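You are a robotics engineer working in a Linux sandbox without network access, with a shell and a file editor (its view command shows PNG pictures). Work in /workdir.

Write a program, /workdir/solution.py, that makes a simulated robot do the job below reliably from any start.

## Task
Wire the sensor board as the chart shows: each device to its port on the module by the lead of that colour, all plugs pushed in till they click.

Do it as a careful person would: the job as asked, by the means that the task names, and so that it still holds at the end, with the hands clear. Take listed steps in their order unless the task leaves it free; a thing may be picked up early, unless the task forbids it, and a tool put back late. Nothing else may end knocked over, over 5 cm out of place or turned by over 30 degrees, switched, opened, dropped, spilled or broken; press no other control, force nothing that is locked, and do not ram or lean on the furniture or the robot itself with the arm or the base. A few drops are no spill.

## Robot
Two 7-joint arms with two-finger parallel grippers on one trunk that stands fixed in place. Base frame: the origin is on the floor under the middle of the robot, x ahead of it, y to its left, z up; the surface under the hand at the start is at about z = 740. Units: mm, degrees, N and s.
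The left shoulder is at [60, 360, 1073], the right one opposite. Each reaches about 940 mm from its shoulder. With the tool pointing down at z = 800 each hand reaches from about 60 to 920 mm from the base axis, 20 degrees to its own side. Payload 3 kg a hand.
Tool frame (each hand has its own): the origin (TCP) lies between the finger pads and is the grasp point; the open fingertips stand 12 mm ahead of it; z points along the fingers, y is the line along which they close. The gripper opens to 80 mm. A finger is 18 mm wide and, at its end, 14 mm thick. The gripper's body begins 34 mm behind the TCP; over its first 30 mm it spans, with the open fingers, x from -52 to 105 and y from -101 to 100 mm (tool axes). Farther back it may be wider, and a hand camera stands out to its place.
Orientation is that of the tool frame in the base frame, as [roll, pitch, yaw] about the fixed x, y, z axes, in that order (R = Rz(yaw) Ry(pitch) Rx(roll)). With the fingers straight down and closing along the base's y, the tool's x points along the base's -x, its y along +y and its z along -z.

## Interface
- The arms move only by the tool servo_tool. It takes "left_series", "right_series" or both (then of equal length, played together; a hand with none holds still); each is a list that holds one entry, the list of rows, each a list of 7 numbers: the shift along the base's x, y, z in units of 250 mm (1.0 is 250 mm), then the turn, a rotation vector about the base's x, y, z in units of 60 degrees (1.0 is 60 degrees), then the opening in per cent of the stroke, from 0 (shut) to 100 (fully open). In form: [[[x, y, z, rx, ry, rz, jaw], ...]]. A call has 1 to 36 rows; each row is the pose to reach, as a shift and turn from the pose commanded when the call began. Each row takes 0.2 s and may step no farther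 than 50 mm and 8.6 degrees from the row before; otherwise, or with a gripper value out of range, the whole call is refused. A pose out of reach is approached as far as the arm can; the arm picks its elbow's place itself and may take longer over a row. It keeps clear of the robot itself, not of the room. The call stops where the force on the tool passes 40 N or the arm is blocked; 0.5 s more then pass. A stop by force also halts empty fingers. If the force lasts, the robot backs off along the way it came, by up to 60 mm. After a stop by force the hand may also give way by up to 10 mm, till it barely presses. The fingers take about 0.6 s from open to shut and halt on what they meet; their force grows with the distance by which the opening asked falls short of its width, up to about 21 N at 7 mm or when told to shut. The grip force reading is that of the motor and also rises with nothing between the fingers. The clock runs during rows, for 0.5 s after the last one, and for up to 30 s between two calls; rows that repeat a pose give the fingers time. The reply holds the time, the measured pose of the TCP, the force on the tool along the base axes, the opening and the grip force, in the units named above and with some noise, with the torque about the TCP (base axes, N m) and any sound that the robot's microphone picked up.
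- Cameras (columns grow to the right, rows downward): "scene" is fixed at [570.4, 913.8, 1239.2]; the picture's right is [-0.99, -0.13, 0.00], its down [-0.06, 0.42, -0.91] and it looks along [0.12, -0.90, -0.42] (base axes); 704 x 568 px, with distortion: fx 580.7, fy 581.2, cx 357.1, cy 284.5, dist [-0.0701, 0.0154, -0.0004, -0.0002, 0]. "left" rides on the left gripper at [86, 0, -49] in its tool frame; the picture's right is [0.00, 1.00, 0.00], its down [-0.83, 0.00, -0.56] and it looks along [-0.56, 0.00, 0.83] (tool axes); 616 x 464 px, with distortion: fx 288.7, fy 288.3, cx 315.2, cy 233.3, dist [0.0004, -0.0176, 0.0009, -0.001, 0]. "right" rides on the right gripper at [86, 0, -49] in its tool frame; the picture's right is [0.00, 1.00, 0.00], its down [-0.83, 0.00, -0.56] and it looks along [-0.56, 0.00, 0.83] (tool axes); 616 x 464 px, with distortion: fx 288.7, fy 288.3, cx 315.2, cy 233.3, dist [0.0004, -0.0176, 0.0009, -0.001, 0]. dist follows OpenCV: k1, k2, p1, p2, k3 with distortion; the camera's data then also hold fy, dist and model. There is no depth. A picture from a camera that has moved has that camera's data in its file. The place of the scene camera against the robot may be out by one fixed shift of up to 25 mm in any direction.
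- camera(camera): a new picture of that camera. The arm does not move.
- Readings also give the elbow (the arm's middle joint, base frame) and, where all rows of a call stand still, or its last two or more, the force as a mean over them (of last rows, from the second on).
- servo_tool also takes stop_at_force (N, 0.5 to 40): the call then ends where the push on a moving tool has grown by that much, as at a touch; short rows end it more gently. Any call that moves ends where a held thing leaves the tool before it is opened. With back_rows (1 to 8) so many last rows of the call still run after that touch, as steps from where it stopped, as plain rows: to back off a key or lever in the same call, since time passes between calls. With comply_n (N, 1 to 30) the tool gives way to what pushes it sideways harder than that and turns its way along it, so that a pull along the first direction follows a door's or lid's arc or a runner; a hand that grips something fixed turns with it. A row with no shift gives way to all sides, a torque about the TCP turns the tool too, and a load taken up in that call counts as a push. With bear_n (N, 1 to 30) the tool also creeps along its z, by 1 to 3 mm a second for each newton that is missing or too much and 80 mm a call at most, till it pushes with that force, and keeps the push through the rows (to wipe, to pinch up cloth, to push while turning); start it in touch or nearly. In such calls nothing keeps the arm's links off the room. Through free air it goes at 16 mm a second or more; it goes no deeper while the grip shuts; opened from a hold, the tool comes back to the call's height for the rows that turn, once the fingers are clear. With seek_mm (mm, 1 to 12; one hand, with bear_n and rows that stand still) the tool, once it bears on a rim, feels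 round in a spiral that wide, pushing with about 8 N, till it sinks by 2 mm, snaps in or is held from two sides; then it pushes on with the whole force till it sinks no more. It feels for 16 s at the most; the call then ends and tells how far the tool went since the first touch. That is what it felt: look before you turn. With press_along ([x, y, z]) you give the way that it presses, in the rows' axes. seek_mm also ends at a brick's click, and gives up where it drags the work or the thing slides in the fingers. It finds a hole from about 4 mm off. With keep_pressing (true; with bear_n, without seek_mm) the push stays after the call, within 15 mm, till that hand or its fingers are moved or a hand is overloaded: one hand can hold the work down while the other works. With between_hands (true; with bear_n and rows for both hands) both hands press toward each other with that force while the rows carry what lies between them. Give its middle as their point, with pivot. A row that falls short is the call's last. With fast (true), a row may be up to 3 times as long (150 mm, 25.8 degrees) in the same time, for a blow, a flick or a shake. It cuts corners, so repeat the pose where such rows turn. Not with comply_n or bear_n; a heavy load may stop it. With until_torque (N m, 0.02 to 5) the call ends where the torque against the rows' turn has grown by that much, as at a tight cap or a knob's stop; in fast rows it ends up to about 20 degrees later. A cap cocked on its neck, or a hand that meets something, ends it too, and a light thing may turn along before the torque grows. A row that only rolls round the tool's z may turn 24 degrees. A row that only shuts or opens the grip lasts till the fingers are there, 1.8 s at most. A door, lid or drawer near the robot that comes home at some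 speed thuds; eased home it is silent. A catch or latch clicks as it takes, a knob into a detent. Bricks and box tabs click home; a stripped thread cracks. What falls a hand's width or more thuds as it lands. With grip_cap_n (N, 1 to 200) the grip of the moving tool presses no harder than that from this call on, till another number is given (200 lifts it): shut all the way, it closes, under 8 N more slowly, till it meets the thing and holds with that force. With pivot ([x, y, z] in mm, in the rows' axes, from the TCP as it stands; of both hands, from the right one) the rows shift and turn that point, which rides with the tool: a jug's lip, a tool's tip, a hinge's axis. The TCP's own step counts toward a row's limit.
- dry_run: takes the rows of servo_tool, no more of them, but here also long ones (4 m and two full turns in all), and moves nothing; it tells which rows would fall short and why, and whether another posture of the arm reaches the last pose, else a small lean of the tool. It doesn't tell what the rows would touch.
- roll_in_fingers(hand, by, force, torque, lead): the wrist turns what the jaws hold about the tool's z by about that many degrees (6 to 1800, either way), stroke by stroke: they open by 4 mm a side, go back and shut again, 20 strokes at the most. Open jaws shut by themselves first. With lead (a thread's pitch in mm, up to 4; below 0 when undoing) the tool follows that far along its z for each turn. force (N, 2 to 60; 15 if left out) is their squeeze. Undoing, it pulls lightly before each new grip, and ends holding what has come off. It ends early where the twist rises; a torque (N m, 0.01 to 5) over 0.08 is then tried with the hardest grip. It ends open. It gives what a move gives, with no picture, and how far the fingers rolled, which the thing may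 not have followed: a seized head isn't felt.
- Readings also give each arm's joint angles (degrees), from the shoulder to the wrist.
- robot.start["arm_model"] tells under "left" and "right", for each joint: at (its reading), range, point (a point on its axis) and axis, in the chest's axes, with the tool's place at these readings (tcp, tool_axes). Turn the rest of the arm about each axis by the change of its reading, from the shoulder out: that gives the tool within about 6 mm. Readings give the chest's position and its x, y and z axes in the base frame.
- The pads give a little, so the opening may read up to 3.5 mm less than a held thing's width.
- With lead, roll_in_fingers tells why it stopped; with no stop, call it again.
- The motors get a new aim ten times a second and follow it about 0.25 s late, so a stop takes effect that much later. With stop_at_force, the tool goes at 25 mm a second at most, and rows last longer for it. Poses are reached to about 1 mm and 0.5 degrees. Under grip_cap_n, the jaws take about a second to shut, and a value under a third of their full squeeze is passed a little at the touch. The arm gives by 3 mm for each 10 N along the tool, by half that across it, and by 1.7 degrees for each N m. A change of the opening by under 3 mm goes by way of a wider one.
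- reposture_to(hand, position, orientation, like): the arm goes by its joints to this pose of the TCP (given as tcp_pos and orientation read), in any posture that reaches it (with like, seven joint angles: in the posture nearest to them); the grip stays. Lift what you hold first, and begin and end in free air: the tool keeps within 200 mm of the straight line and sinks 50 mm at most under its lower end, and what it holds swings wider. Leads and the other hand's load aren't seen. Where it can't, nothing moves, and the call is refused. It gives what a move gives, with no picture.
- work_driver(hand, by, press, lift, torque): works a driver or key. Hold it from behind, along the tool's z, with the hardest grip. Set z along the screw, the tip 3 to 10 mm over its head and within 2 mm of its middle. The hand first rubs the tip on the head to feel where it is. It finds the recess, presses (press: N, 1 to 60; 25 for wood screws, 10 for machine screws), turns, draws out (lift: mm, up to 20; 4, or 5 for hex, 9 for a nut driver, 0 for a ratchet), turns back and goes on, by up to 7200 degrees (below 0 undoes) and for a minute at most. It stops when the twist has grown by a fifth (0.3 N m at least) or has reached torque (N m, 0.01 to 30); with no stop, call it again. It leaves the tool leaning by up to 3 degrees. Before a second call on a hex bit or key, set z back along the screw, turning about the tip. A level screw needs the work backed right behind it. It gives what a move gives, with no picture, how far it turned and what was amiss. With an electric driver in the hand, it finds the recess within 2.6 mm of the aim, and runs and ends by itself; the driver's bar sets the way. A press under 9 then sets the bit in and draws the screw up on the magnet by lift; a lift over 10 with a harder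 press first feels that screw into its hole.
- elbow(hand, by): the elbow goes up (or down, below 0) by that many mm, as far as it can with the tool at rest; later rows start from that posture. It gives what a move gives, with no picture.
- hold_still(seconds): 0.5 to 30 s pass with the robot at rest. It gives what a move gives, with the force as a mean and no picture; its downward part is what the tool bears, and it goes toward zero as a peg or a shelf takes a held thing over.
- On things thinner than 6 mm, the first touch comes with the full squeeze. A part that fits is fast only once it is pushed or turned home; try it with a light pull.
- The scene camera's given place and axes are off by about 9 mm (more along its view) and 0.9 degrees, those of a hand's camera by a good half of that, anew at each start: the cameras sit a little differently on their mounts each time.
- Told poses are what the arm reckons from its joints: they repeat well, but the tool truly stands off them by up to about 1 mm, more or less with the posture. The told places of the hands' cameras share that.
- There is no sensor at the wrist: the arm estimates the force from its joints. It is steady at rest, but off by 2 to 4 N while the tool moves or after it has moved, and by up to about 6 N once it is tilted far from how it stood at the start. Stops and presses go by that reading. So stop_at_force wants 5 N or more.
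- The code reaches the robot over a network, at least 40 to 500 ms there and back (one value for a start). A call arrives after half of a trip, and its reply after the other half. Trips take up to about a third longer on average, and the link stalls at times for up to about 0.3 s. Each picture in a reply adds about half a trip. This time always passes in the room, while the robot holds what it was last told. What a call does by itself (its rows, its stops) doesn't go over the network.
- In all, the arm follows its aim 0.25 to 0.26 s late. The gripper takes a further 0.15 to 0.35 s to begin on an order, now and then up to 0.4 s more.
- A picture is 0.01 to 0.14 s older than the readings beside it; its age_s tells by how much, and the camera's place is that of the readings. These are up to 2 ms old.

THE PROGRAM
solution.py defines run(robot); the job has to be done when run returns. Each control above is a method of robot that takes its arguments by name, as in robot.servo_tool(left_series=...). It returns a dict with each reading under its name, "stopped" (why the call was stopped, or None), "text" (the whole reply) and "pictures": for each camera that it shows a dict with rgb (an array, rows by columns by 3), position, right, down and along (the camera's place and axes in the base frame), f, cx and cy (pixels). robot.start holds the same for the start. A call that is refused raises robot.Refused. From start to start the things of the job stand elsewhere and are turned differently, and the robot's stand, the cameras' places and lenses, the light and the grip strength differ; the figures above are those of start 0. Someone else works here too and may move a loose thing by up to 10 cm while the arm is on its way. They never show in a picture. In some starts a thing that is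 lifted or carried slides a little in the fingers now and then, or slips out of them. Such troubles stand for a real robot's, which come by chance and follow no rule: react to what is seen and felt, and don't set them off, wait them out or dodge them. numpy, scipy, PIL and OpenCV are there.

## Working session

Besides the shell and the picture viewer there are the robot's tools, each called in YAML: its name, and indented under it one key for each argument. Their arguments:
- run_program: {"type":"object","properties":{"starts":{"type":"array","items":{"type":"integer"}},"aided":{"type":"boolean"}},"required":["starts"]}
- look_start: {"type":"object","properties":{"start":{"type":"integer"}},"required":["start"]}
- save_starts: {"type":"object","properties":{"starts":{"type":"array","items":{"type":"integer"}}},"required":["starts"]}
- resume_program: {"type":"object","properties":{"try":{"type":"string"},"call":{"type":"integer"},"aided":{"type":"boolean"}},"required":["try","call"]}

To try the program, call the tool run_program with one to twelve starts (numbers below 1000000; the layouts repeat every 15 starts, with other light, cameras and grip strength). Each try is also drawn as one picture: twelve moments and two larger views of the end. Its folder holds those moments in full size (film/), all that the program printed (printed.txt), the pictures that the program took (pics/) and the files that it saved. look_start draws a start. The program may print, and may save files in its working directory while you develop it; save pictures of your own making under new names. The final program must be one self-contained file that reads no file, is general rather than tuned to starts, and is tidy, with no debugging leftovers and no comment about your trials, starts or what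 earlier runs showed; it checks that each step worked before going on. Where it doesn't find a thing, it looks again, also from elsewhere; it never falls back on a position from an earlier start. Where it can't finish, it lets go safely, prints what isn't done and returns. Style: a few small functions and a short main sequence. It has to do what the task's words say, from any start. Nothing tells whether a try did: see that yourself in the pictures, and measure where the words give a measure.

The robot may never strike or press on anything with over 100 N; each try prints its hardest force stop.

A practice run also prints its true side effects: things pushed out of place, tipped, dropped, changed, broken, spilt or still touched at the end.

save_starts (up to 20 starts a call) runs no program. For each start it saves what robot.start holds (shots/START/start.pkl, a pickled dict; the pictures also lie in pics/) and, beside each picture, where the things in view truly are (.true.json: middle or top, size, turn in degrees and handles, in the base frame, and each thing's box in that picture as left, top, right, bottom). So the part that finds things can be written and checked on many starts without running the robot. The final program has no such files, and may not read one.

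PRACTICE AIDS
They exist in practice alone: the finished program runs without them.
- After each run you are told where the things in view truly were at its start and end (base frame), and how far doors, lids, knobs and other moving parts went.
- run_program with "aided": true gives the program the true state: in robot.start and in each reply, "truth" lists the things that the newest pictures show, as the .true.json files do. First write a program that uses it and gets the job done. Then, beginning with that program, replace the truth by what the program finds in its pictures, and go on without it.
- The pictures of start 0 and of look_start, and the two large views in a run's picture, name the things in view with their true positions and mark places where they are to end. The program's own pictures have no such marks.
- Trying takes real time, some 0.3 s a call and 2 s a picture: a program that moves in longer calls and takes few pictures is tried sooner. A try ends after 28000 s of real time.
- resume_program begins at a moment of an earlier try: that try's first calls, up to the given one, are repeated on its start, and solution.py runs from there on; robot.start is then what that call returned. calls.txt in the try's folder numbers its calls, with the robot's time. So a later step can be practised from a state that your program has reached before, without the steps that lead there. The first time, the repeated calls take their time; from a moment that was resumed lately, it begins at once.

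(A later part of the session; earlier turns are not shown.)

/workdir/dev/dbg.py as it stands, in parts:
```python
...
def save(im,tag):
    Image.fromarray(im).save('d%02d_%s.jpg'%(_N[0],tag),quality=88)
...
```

```bash
cd /workdir; ls runs/038_start171; for d in runs/038_start*; do echo "== $d"; cat $d/printed.txt | head -20; done; echo; head -20 runs/038_start171/calls.txt; for d in runs/038_start*; do echo $d thud $(grep -ci thud $d/calls.txt) click $(grep -ci click $d/calls.txt) left $(grep -ciE 'leaves|left the|slip' $d/calls.txt); done; cmp solution.py runs/038_start171/solution.py && echo same
```

```text
calls.txt
film
film.png
pics
printed.txt
solution.py
== runs/038_start161
== runs/038_start162
== runs/038_start163
== runs/038_start164
== runs/038_start165
== runs/038_start166
== runs/038_start167
== runs/038_start168
== runs/038_start169
== runs/038_start170
== runs/038_start171
== runs/038_start172

1 1.7 s servo_tool
2 1.8 s camera
3 3.0 s servo_tool
4 3.1 s camera
5 4.8 s servo_tool
6 4.8 s camera
7 6.6 s servo_tool
8 6.7 s camera
9 10.4 s servo_tool
10 10.5 s camera
11 12.9 s servo_tool
12 16.4 s servo_tool
13 16.4 s camera
14 19.0 s servo_tool
15 20.9 s servo_tool
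16 21.0 s camera
17 22.4 s servo_tool
18 22.5 s camera
19 24.1 s servo_tool
20 24.1 s camera
runs/038_start161 thud 0 click 0 left 0
runs/038_start162 thud 0 click 0 left 0
runs/038_start163 thud 0 click 0 left 0
runs/038_start164 thud 0 click 0 left 0
runs/038_start165 thud 0 click 0 left 0
runs/038_start166 thud 0 click 0 left 0
runs/038_start167 thud 0 click 0 left 0
runs/038_start168 thud 0 click 0 left 0
runs/038_start169 thud 0 click 0 left 0
runs/038_start170 thud 0 click 0 left 0
runs/038_start171 thud 0 click 0 left 0
runs/038_start172 thud 0 click 0 left 0
same
```

View /workdir/runs/038_start171/film.png

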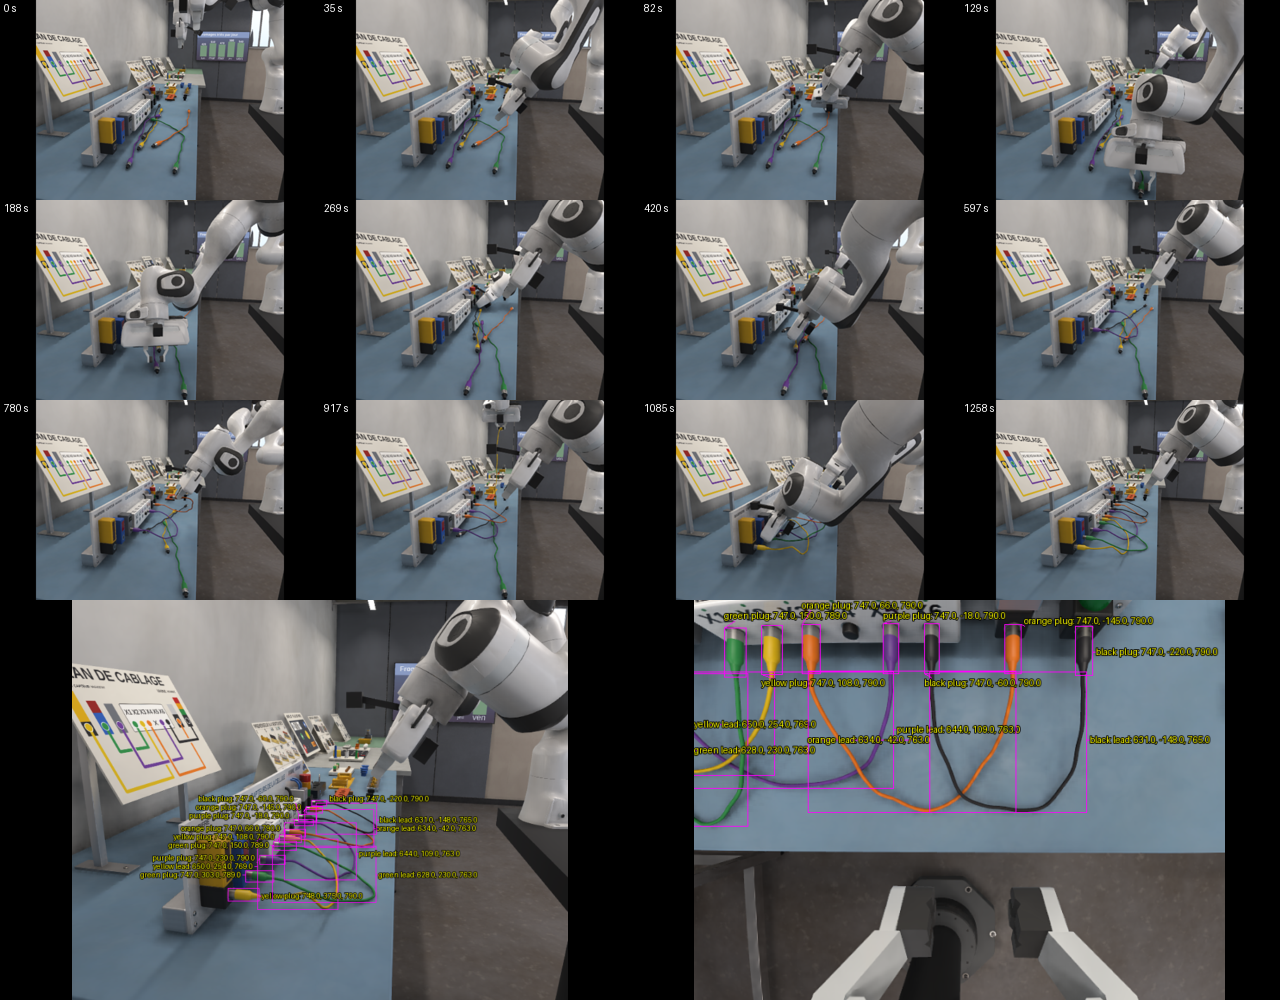

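```bash
cd /workdir; cat runs/038_start*/calls.txt | cut -d' ' -f4- | sort | uniq -c; ls runs/038_start171/film; python3 - <<'E'
from PIL import Image, ImageDraw
import glob
fs=sorted(glob.glob('runs/038_start*/film.png'))
W,H=496,400
m=Image.new('RGB',(W*4,H*3))
for i,f in enumerate(fs):
    im=Image.open(f).convert('RGB')
    d=f.rsplit('/',1)[0]
    last=sorted(glob.glob(d+'/film/*'))
    t=Image.open([x for x in last if x.endswith(('png','jpg'))][11]).convert('RGB')
    w,h=t.size
    t=t.crop((0,int(h*.15),int(w*.85),h)).resize((W,H))
    ImageDraw.Draw(t).text((5,5),d[-3:],fill=(255,0,0))
    m.paste(t,(W*(i%4),H*(i//4)))
m.save('v/ends038.png')
E
```

```text
    956 camera
    183 reposture_to
   4233 servo_tool
00_0s.png
01_35s.png
02_82s.png
03_129s.png
04_188s.png
05_269s.png
06_420s.png
07_597s.png
08_780s.png
09_917s.png
10_1085s.png
11_1258s.png
```

```bash
cd /workdir; sed -n '760,1158p' solution.py
```

```text
    def leeway(self, colour, points):
        """How far these points can move toward the robot before they come close to another loose lead."""
        apart = points[:, None] - np.vstack([np.full((1, 3), -1e4), *self.others(colour)])
        return apart[(abs(apart[..., 1]) < 8) & (apart[..., 0] > 0), 0].min(initial=1e4) - 36

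    def track(self, point, length):
        """Points from this one toward the robot, as far as a finger can go without straining a wired loop."""
        track = point + np.arange(0, length, 4)[:, None] * [-1, 0, 0]
        for loop in self.loops:
            taut = np.linalg.norm(track[:, None, :2] - loop[[0, -1], :2], axis=-1).sum(-1) > SPAN - 100
            track = track[np.cumsum((np.cumsum(distance(track, [loop]) < 20) > 0) & taut) == 0]
        return track

    def rakes(self, end):
        """The ways, with their costs, to draw an end toward the robot with a fingertip set behind it."""
        own = self.outlines[end.colour]
        for k, point in enumerate(end.path[:-15]):
            if k % 3 and point[0] < -20:        # only at the board's foot does every millimetre count
                continue
            leeway = self.leeway(end.colour, end.path[max(k - 30, 0):k + 10])
            crowds = leeway < 18
            track = self.track(point, min(max(point[0] + 130, 30), 70 if crowds else 0.9 * leeway))
            if len(track) < 5 or track[-1, 0] < self.board.low[0] + 35 + 45 * crowds:
                continue
            edge = own[(abs(own[:, 1] - point[1]) < 15) & (abs(own[:, 0] - point[0]) < 30), 0].max() + 9 * (k < 20)
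            cost = 1.5 * abs(end.hidden + 2 * k - 55) + 4 * max(track[-1, 0] + 120, 0) + 25 * max(8 - len(track), 0) \
                + crowds * (400 if self.trouble(end, self.wired) else 1200) \
                + 40 * sum((distance(track, [line]) < 20).any() for line in self.loops)
            hand = min(self.hands, key=lambda hand: self.bother(hand, point))
            for tilt, behind in RAKES:
                tip = np.array([edge + behind, point[1], 0])
                if hovers(hand, self.board, min(edge, tip[0]), tip[1], tilt, 6) and hovers(hand, self.board, *tip[:2], tilt, 0):
                    tight = 25 * max(4 - self.room(end.colour, patch(tip, 0, (0, 3), np.arange(-14, 15, 4))), 0)
                    yield (cost + tight + (tilt - TILT) ** 2 / 6 + 2 * (11 - behind) ** 2 + self.bother(hand, point),
                           Rake(hand, end.colour, point, tip[0] - point[0], tilt, track[-1, 0] + edge - point[0] + 6))

    def trouble(self, end, wired):
        """How hard an end is to get at once these leads are wired: close to the board, or under a loop."""
        x, y, _ = end.path[0]
        spans = (self.board.sockets[self.board.pair(colour), 1] for colour in wired)
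        margin = np.interp(x, [-170, -155], [40, 80])
        spanned = any(low - margin < y < high + margin for high, low in spans)
        return np.interp(x, [-108, -100, -30], [0, 2200, 3200]) + spanned * np.interp(x, [-200, -110], [2200, 2800])

    def outlook(self, ends, wired):
        """The least trouble, over all orders, in wiring the leads of these ends after those that are wired."""
        def hemmed(end, before):
            return not (end.holds or end.beside and end.beside <= set(before))

        def least(colour, before):
            return min(max(self.trouble(end, before), 2800 * hemmed(end, before)) for end in ends if end.colour == colour)
        return min(sum(least(colour, wired + list(order[:k])) for k, colour in enumerate(order))
                   for order in permutations({end.colour for end in ends}))

    def options(self, colour):
        """The steps for a lead, with their costs: wire it if that buries no other, else draw it aside, else rake it out."""
        ends = [end for end in self.ends if end.colour == colour]
        outlook = self.outlook([end for end in self.ends if end.colour != colour], self.wired + [colour])
        holds = [(cost + 150 * self.covered(colour), hold) for end in ends for cost, hold in end.holds]
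        tried = [step for step in self.board.tried if step.colour == colour]
        drawn = sum(isinstance(step, Hold) and step.lane is not None for step in tried)
        aside = drawn and any(self.trouble(end, COLOURS) == 0 for end in ends)
        depth = np.median(self.outlines[colour][:, 0]) - self.board.low[0]
        for cost, hold in holds:
            yield cost + outlook, hold
            if hold.on_plug and not aside:
                yield from ((cost + more + 400 + depth + 400 * drawn, draw) for more, draw in self.lanes(hold))
        if not any(hold.on_plug and cost < 700 for cost, hold in holds):
            base = 1200 if all(self.trouble(end, self.wired) for end in ends) else 1800
            yield from ((cost + base + depth + 50 * len(tried), rake) for end in ends for cost, rake in self.rakes(end))

    def next_step(self):
        """The cheapest Rake or Hold; None if nothing can be done."""
        options = (option for colour in self.outlines for option in self.options(colour))
        return min(options, key=lambda option: option[0], default=(0, None))[1]


# ---------------------------------------------------------------- doing it

GRIP = 9.0        # from a held plug's middle back to the tool's origin ...
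SAG = 8.4         # ... and from its axis up to the tool's origin
SEATED = -17.0    # x of the middle of a plug that has clicked in
VIEW = 90.0       # height at which a hanging plug is looked at, with the bench behind it ...
HANG = 170.0      # ... and at which it is caught
PATIENCE = 3600   # seconds after which the job is given up


def look_closely(hand, board, point, heading, height):
    """A plan of the surroundings of a point, from straight above it."""
    hand.rise()
    hand.move([*(point - 45 * toward(heading))[:2], SAFE], heading)
    low, high = np.maximum(point[:2] - 65, board.low), np.minimum(point[:2] + 65, board.high)
    return Plan([hand.look()], board.screens(), low, high, height)


def find_plug(hand, board, colour, point, heading):
    """The plug that was seen at this point, as it lies now; None if it has gone."""
    plugs = look_closely(hand, board, point, heading, PLUG_RADIUS).plugs(colour)
    return next((plug for plug in plugs
                 if np.linalg.norm(plug.middle - point) < 18 and abs(wrap(plug.heading - heading)) < 20), None)


def find_cable(hand, board, colour, point, heading):
    """The cable's middle and its heading near this point; None if it has gone."""
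    plan = look_closely(hand, board, point, heading, 2.5)
    cells = plan.points[plan.masks[colour] & (np.linalg.norm(plan.points - point, axis=-1) < 13)]
    if len(cells) > 30:
        along = np.linalg.svd(cells - cells.mean(0), full_matrices=False)[2][0]
        return Plug(cells.mean(0), heading + wrap(2 * (np.degrees(np.arctan2(along[1], along[0])) - heading)) / 2)


def touch_bench(hand, tilt):
    """Lower the fingers onto the bench; False if something else is under them."""
    low = touch_height(tilt)
    spot = [*hand.position[:2], low - 4]
    for _ in range(2):
        hand.move(spot, tilt=tilt, pace=1.5, stop_at_force=6)
        if hand.position[2] < low + 4.6:
            return hand.move(hand.position + 0.7 * UP, tilt=tilt)
    return False


def descend(hand, point, heading, tilt, lift):
    """Come down over a point until the fingertips are `lift` above the bench; False if something is in the way."""
    return hand.move([*point[:2], SAFE], heading, tilt) \
        and hand.move([*point[:2], touch_height(tilt) + lift], heading, tilt, stop_at_force=10)


def rake(board, step):
    """Set the fingers, all but shut, behind a lead and draw it toward the robot."""
    hand, y, tilt, low = step.hand, step.point[1], step.tilt, touch_height(step.tilt)
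    hand.opening = 3.0
    cable = find_cable(hand, board, step.colour, step.point, 0)
    if cable is None:
        return
    goal = cable.middle[0] + step.behind
    start = min(goal - np.clip(goal + 50, 0, 22), -20)
    if descend(hand, [start - toe(tilt), y], 0, tilt, 20):
        way = []
        for x in np.linspace(start, goal, 12):      # over the lead, but under whatever juts out above it
            lifts = [lift for lift in range(2, 19, 2) if hovers(hand, board, min(x + 5, goal), y, tilt, lift)]
            way.append([x - toe(tilt), y, low + max([6 if x < cable.middle[0] + 1 else 1] + lifts)])
        hand.follow(way, stop_at_force=6)
        if hand.position[0] + toe(tilt) > cable.middle[0] - 4:      # short of the lead, it would push it further in
            touch_bench(hand, tilt)
            on_lead = hand.position[2] > low + 3.5                  # then it drags the lead by friction
            hand.move([step.goal_x, y, hand.position[2] + 0.5 - 1.5 * on_lead], 0, TILT, pace=5, stop_at_force=8)
        hand.move(hand.position + [np.clip(-70 - hand.position[0], -22, 12), 0, 18], tilt=hand.tilt, pace=10)


def take(board, step):
    """Close the fingers on a plug or a cable that lies on the bench."""
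    hand, tilt = step.hand, TILT * step.on_plug
    hand.opening = JAWS
    found = (find_plug if step.on_plug else find_cable)(hand, board, step.colour, step.point, step.heading)
    if found is None:
        return
    point, heading = found.middle - GRIP * step.on_plug * toward(found.heading), hand.unwrap(found.heading)
    if clear(hand, board, point, heading, tilt, 2) and descend(hand, point, heading, tilt, 18) and touch_bench(hand, tilt):
        hand.grip(0)
        if not (hand.has_plug if step.on_plug else hand.has_lead and hand.gap < 6.5):
            hand.grip(JAWS)


def let_go(hand):
    """Set down what the hand holds and draw the fingers away from it."""
    if hand.has_lead:
        if hand.position[2] > 300:
            hand.move([-160, 10 + 20 * hand.side, 470], 90 * hand.side, pace=15)
            hand.move([-160, 40 + 330 * hand.side, 60], pace=15)
        elif hand.position[2] > 100:
            hand.move([-160, hand.position[1], 70], pace=15)
        hand.grip(28)
        hand.move(hand.position + [-15, 0, 80], tilt=hand.tilt)


def lay_aside(hand, lane):
    """Draw a held plug over the bench to a lane and leave it there, pointing outward."""
    heading, low = 90 * hand.side, touch_height(TILT) + 1.5
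    if hand.has_plug and hand.move(hand.position + 22 * UP, pace=8):
        hand.move([*(lane - GRIP * toward(heading))[:2], low + 22], heading, pace=8, stop_at_force=10)
        hand.move([*hand.position[:2], low], pace=3, stop_at_force=6)
    let_go(hand)


def pull_out(hand, top, heading):
    """Draw a held lead out from under the others; if it snags, ease it back and return False."""
    x, y, _ = hand.position
    for position, *turn in (([max(x, -170), y, 190], hand.heading, hand.tilt), (top, heading, TILT)):
        if hand.has_lead and hand.position[2] < position[2]:
            hand.move(position, *turn, pace=15, stop_at_force=15)
            if hand.has_lead and hand.reply["stopped"]:
                hand.move([-140, hand.position[1] - 130 * toward(hand.heading)[1], 85], tilt=hand.tilt, pace=12)
                return False
    return hand.has_lead


def hoist(hand, drop, heading):
    """Let a held lead hang still; returns about where its lower plug is, or None if it did not come up."""
    plug = np.array([-135, 20 + 182 * hand.side, VIEW])
    spot = plug + (68 if hand.has_plug else 36) * toward(heading) + (drop - VIEW) * UP
    if not pull_out(hand, spot + 130 * UP, heading):
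        return None
    # The plug's nose rests on the bench for a moment and then leaves it slowly, which stops its swing.
    for height, pace in ((10, 15), (46, 1.5), (VIEW, 6)):
        hand.move(spot + height * UP, heading, pace=pace)
    return plug if hand.has_lead else None


def find_hanging(hand, colour, guess):
    """The middle and the axis of a hanging plug, from three sides."""
    for turns in ((160, 115, 70), (75, 110, 155)):
        views = [hand.look_at(guess, hand.side * turn, -17, 250) for turn in turns]
        found = hanging_plug(views, colour, guess)
        if found:
            return found


def level(holder, catcher, drop):
    """Bring the hands side by side from one over the other, with the lead slack between them."""
    side = holder.side
    middle = np.array([-160, 20 + 100 * side, HANG])
    move_both([holder, catcher], [(middle + drop * np.array([0, 0.3 * side, 0.62]), 90 * side, TILT),
                                  (middle - drop * np.array([0, 0.3 * side, 0]), -90 * side, -30)], pace=20)
    move_both([holder, catcher], [(middle + [0, 0.39 * drop * hand.side - 60 * side, 20], 10 * hand.side, TILT)
                                  for hand in (holder, catcher)], pace=20)


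def pinch(holder, catcher, middle, axis):
    """Raise a hanging plug and close the free hand on it from the side, as it would on one that lies on the bench."""
    heading, before = 90 * catcher.side, holder.position
    lean = np.arctan2(axis @ toward(heading), -axis[2])
    if abs(lean) > 0.3:
        return False
    holder.move(before + (HANG - middle[2]) * UP, pace=8)
    grip = middle + holder.position - before - GRIP * axis
    away, tilt = np.cos(lean) * toward(heading) + np.sin(lean) * UP, TILT - 90 + np.degrees(lean)
    if holder.has_lead and all(catcher.move(grip + back * away, heading, tilt, pace) for back, pace in ((60, 25), (SAG, 12))):
        catcher.grip(0)
    if not catcher.has_plug:
        catcher.grip(50)
        catcher.move(catcher.position + 90 * away, tilt=catcher.tilt)
    return catcher.has_plug


def catch(holder, catcher, colour, drop):
    """Hang a lead from one hand, take its lower plug with the other and bring the hands level.

    A kinked lead's plug hangs aslant, so each new attempt turns the lead another way.
    """
    let_go(catcher)
    catcher.opening = 50.0
    for turn in (90, 15, 55):
        catcher.park()
        guess = hoist(holder, drop, holder.side * turn) if holder.has_lead else None
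        found = guess is not None and find_hanging(catcher, colour, guess)
        if found and pinch(holder, catcher, *found):
            level(holder, catcher, drop)
            return True
    return False


def clicked(hand):
    return "snap" in hand.reply["text"].partition("heard")[2]


def rock_home(hand, socket):
    """Press on a plug that binds in its socket and rock it up and down; True if it clicked."""
    _, y, z = socket + SAG * UP - hand.position
    hand.servo([[0, y / 250, (z + lift) / 250, 0, 0, 0, 0] for lift in (0, 0, -1.5, -3, -3, -1, 1, 3, 3, 1, 0, 0)],
               bear_n=20, press_along=[1, 0, 0])
    return clicked(hand)


def plug_in(hand, board, k):
    """Push the held plug into a socket until it clicks, and let go of it either way."""
    socket = board.sockets[k]
    hand.move(socket + [-100, 0, 70], 0, pace=25)
    for lift in (0, -3, 3):
        hand.move(socket + [-60, 0, SAG + lift], 0, pace=15)
        if not hand.has_plug or np.linalg.norm((hand.position - socket)[1:] - [0, SAG + lift]) > 4:
            break
        hand.move(socket + [-44, 0, SAG + lift], 0, pace=4, stop_at_force=8)
        hand.stay(4, bear_n=15, seek_mm=5, press_along=[1, 0, 0])
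        home, short = clicked(hand), SEATED - GRIP - hand.position[0]
        if home:
            hand.stay(3, bear_n=20, press_along=[1, 0, 0])
        elif -2 < short < 8:
            home = rock_home(hand, socket)
        if home:
            board.filled[k] = []
        if home or short < -2:      # past the seat without a click, the plug has slid in the fingers
            break
    if k not in board.filled:
        hand.move(socket + [-90, 0, SAG], 0, pace=8)
    let_go(hand)


def plug_both(hands, board, colour):
    """Plug in the two held ends of a lead, the one farther from the board's middle first."""
    ys = board.sockets[:, 1]
    (first, j), (second, k) = sorted(zip(hands, board.pair(colour)), key=lambda job: -abs(ys[job[1]] - ys.mean()))
    for y in sorted({min(ys[j], 280), ys[j]}):      # far out, a swung-in arm is at its limits and may not turn over
        move_both([first, second], [([-170, y, 170], 0, TILT), ([-170, y + 280 * second.side, 170], 10 * second.side, TILT)])
        first.reach_posture()
    if first.has_plug and second.has_plug:
        plug_in(first, board, j)
    if j in board.filled and second.has_plug:
        first.park()
        plug_in(second, board, k)


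def wire(hands, board, colour, drop):
    """With a lead in one hand, get a plug into each hand and plug both in; a plug that is lost is caught again."""
    for _ in range(4):
        catcher, holder = sorted(hands, key=lambda hand: (hand.has_plug, hand.has_lead))
        loose = holder.has_lead and not any(k in board.filled for k in board.pair(colour))
        if not loose or not catch(holder, catcher, colour, DROP if holder.has_plug else drop):
            break
        if holder.has_plug and catcher.has_plug:
            plug_both(hands, board, colour)
    free(hands)


def free(hands):
    """Leave both hands empty."""
    other, holder = sorted(hands, key=lambda hand: hand.has_lead)
    if holder.has_lead:
        let_go(other)
        other.park()
        let_go(holder)


def mend(hands, board, k):
    """Take a plug out of its socket, and plug it in again or, if its other end is loose, wire the whole lead anew."""
    pair = board.pair(board.colours[k])
    hand = hands[pair.index(k)]
    hands[1 - pair.index(k)].park()
    hand.opening = 28.0
    grip = board.sockets[k] + [SEATED - GRIP + min(board.filled.pop(k)[-1] + 2 - COLLAR, 0), 0, SAG]
    hand.move(grip + [-140, 0, 120], 0)
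    hand.reach_posture()
    if hand.move(grip + [-15, 0, 50], 0) and hand.move(grip, pace=5, stop_at_force=8):
        hand.grip(0)
    hand.move(hand.position + [-45, 0, 0], pace=5)
    if any(j in board.filled for j in pair):
        plug_in(hand, board, k)
    else:
        wire(hands, board, board.colours[k], DROP)


def choose(hands, board, views):
    """The next step; where the pictures show none, the bench is looked at again from other places."""
    for out in (None, 250, 140):
        step = Scene(hands, board, overview(hands, out) if out else views).next_step()
        if step:
            board.tried.append(step)
            return step
    raise Stuck("no loose lead can be found or reached")


def carry_out(hands, board, step):
    hands[1 - hands.index(step.hand)].park()
    if isinstance(step, Rake):
        rake(board, step)
    elif step.lane is None:
        take(board, step)
        wire(hands, board, step.colour, step.drop)
    else:
        take(board, step)
        lay_aside(step.hand, step.lane)


def work(hands, board):
    """Look, take one step and look again, until a look shows every plug in its socket."""
    while hands[0].reply["t"] < PATIENCE:
        views = overview(hands)
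        board.inspect(views)
        if board.faulty() is not None:
            mend(hands, board, board.faulty())
        elif len(board.filled) < len(board.sockets):
            carry_out(hands, board, choose(hands, board, views))
        else:
            return
    raise Stuck("too many attempts failed")


def run(robot):
    hands, board = [Hand(robot, "left"), Hand(robot, "right")], None
    try:
        board = survey(hands)
        board.find_edges(overview(hands))
        work(hands, board)
    except (Stuck, robot.Refused) as reason:
        with suppress(robot.Refused):
            free(hands)
            overview(hands)
        left = [colour for colour in COLOURS if not (board and board.wired(colour))]
        print(f"Not done ({reason}); leads not wired: {', '.join(left)}")
```

View /workdir/v/ends038.png

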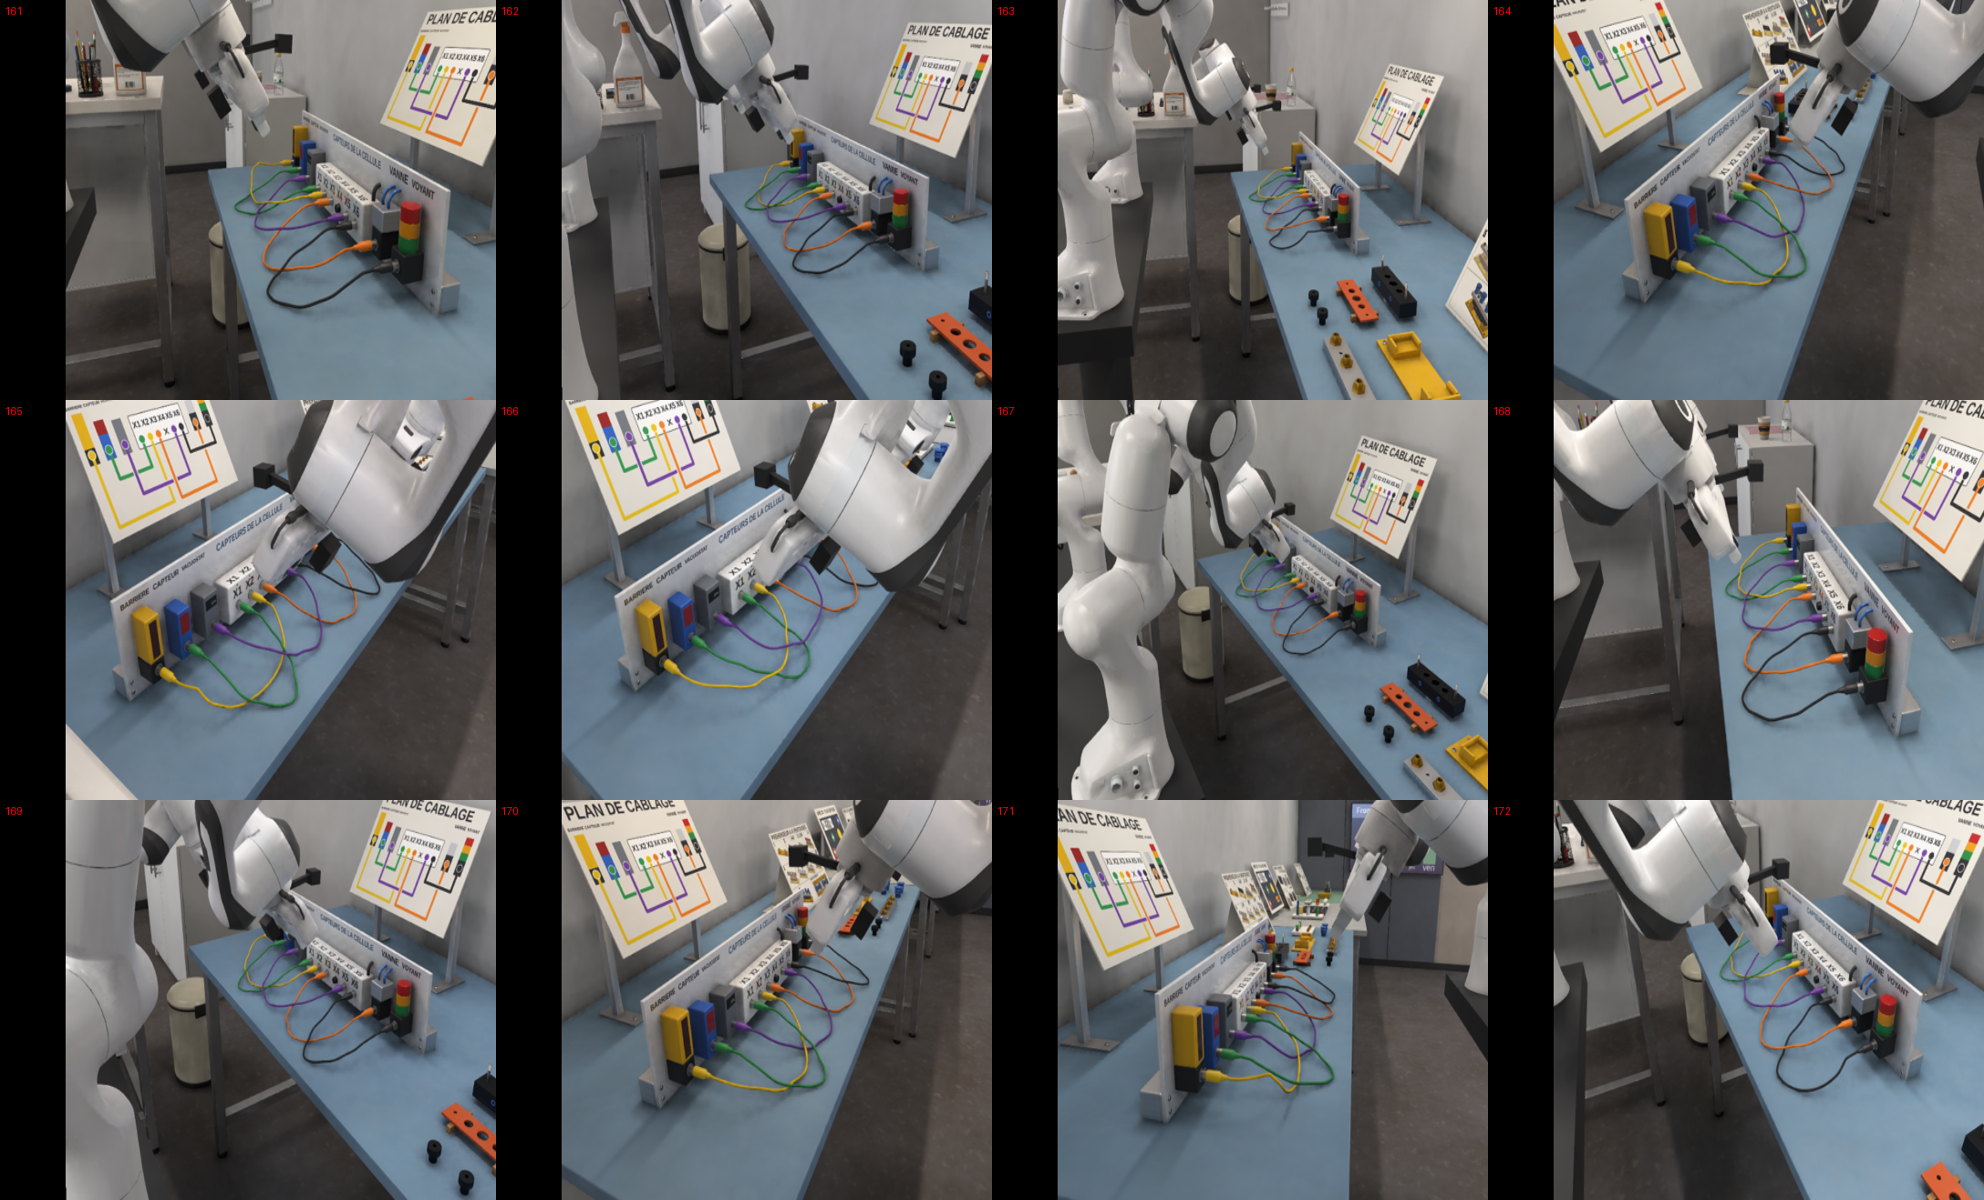

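```bash
cd /workdir; sed -n '1,40p' solution.py; grep -n -i 'chart' solution.py; grep -nE 'open\(|imread|imwrite|pickle|truth|\.save|print\(' solution.py; sed -n '/^def survey/,/^class\|^# ----/p' solution.py | head -70
```

```text
"""Wire the sensor board as its chart shows.

Lengths are in mm and angles in degrees.  Once the board is found, all places are in its
frame: x = 0 on the socket faces (the robot stands at -x), y along the row, z = 0 on the bench.
"""
from collections import Counter, namedtuple
from contextlib import suppress
from itertools import permutations, product

import cv2
import numpy as np
from scipy import ndimage, sparse
from scipy.optimize import least_squares
from scipy.sparse.csgraph import dijkstra
from scipy.spatial import cKDTree
from scipy.spatial.transform import Rotation

COLOURS = ("yellow", "orange", "green", "purple", "black")
BENCH_TINT = np.array([0.87, 1.03, 1.15])   # the blue of the bench, as a ratio to white
SOCKET_HEIGHT = 49.2
PLUG_RADIUS = 7.5
COLLAR = -11.0                              # x at which the collar of a plug that has clicked in begins
UP = np.array([0.0, 0.0, 1.0])

Plug = namedtuple("Plug", "middle heading")


class Stuck(Exception):
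    """The job cannot go on."""


def toward(heading):
    angle = np.radians(heading)
    return np.stack([np.cos(angle), np.sin(angle), 0 * angle], -1)


def wrap(angle):
    return (angle + 180) % 360 - 180


1:"""Wire the sensor board as its chart shows.
45:# ---------------------------------------------------------------- cameras, sockets and chart
170:def read_chart(view, sockets):
598:    """The board, once the sockets that were found agree with the lines on the chart."""
606:                colours = read_chart(left.look(), sockets)
610:    raise Stuck("the sockets and the chart could not be made out")
1158:        print(f"Not done ({reason}); leads not wired: {', '.join(left)}")
def survey(hands):
    """The board, once the sockets that were found agree with the lines on the chart."""
    left = hands[0]
    for offset in (0, 25, -25):
        sockets = find_sockets(hands, offset)
        if len(sockets) == 2 * len(COLOURS):
            sockets = settle_frame(hands, sockets)
            for place in ([0, 130, 350], [-20, 100, 330], [10, 160, 370]):
                left.move(place, 180, -42)
                colours = read_chart(left.look(), sockets)
                if colours:
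                    return Board(sockets, colours)
        left.park()
    raise Stuck("the sockets and the chart could not be made out")


def overview(hands, out=180):
    """A picture from each hand, together covering the bench in front of the board."""
    for hand in hands:
        hand.rise()
    move_both(hands, [(hand.station(out), 0, TILT) for hand in hands], pace=40)
    for hand in hands:
        hand.tidy_posture()
    return [hand.look() for hand in hands]


# ---------------------------------------------------------------- choosing the next step
```

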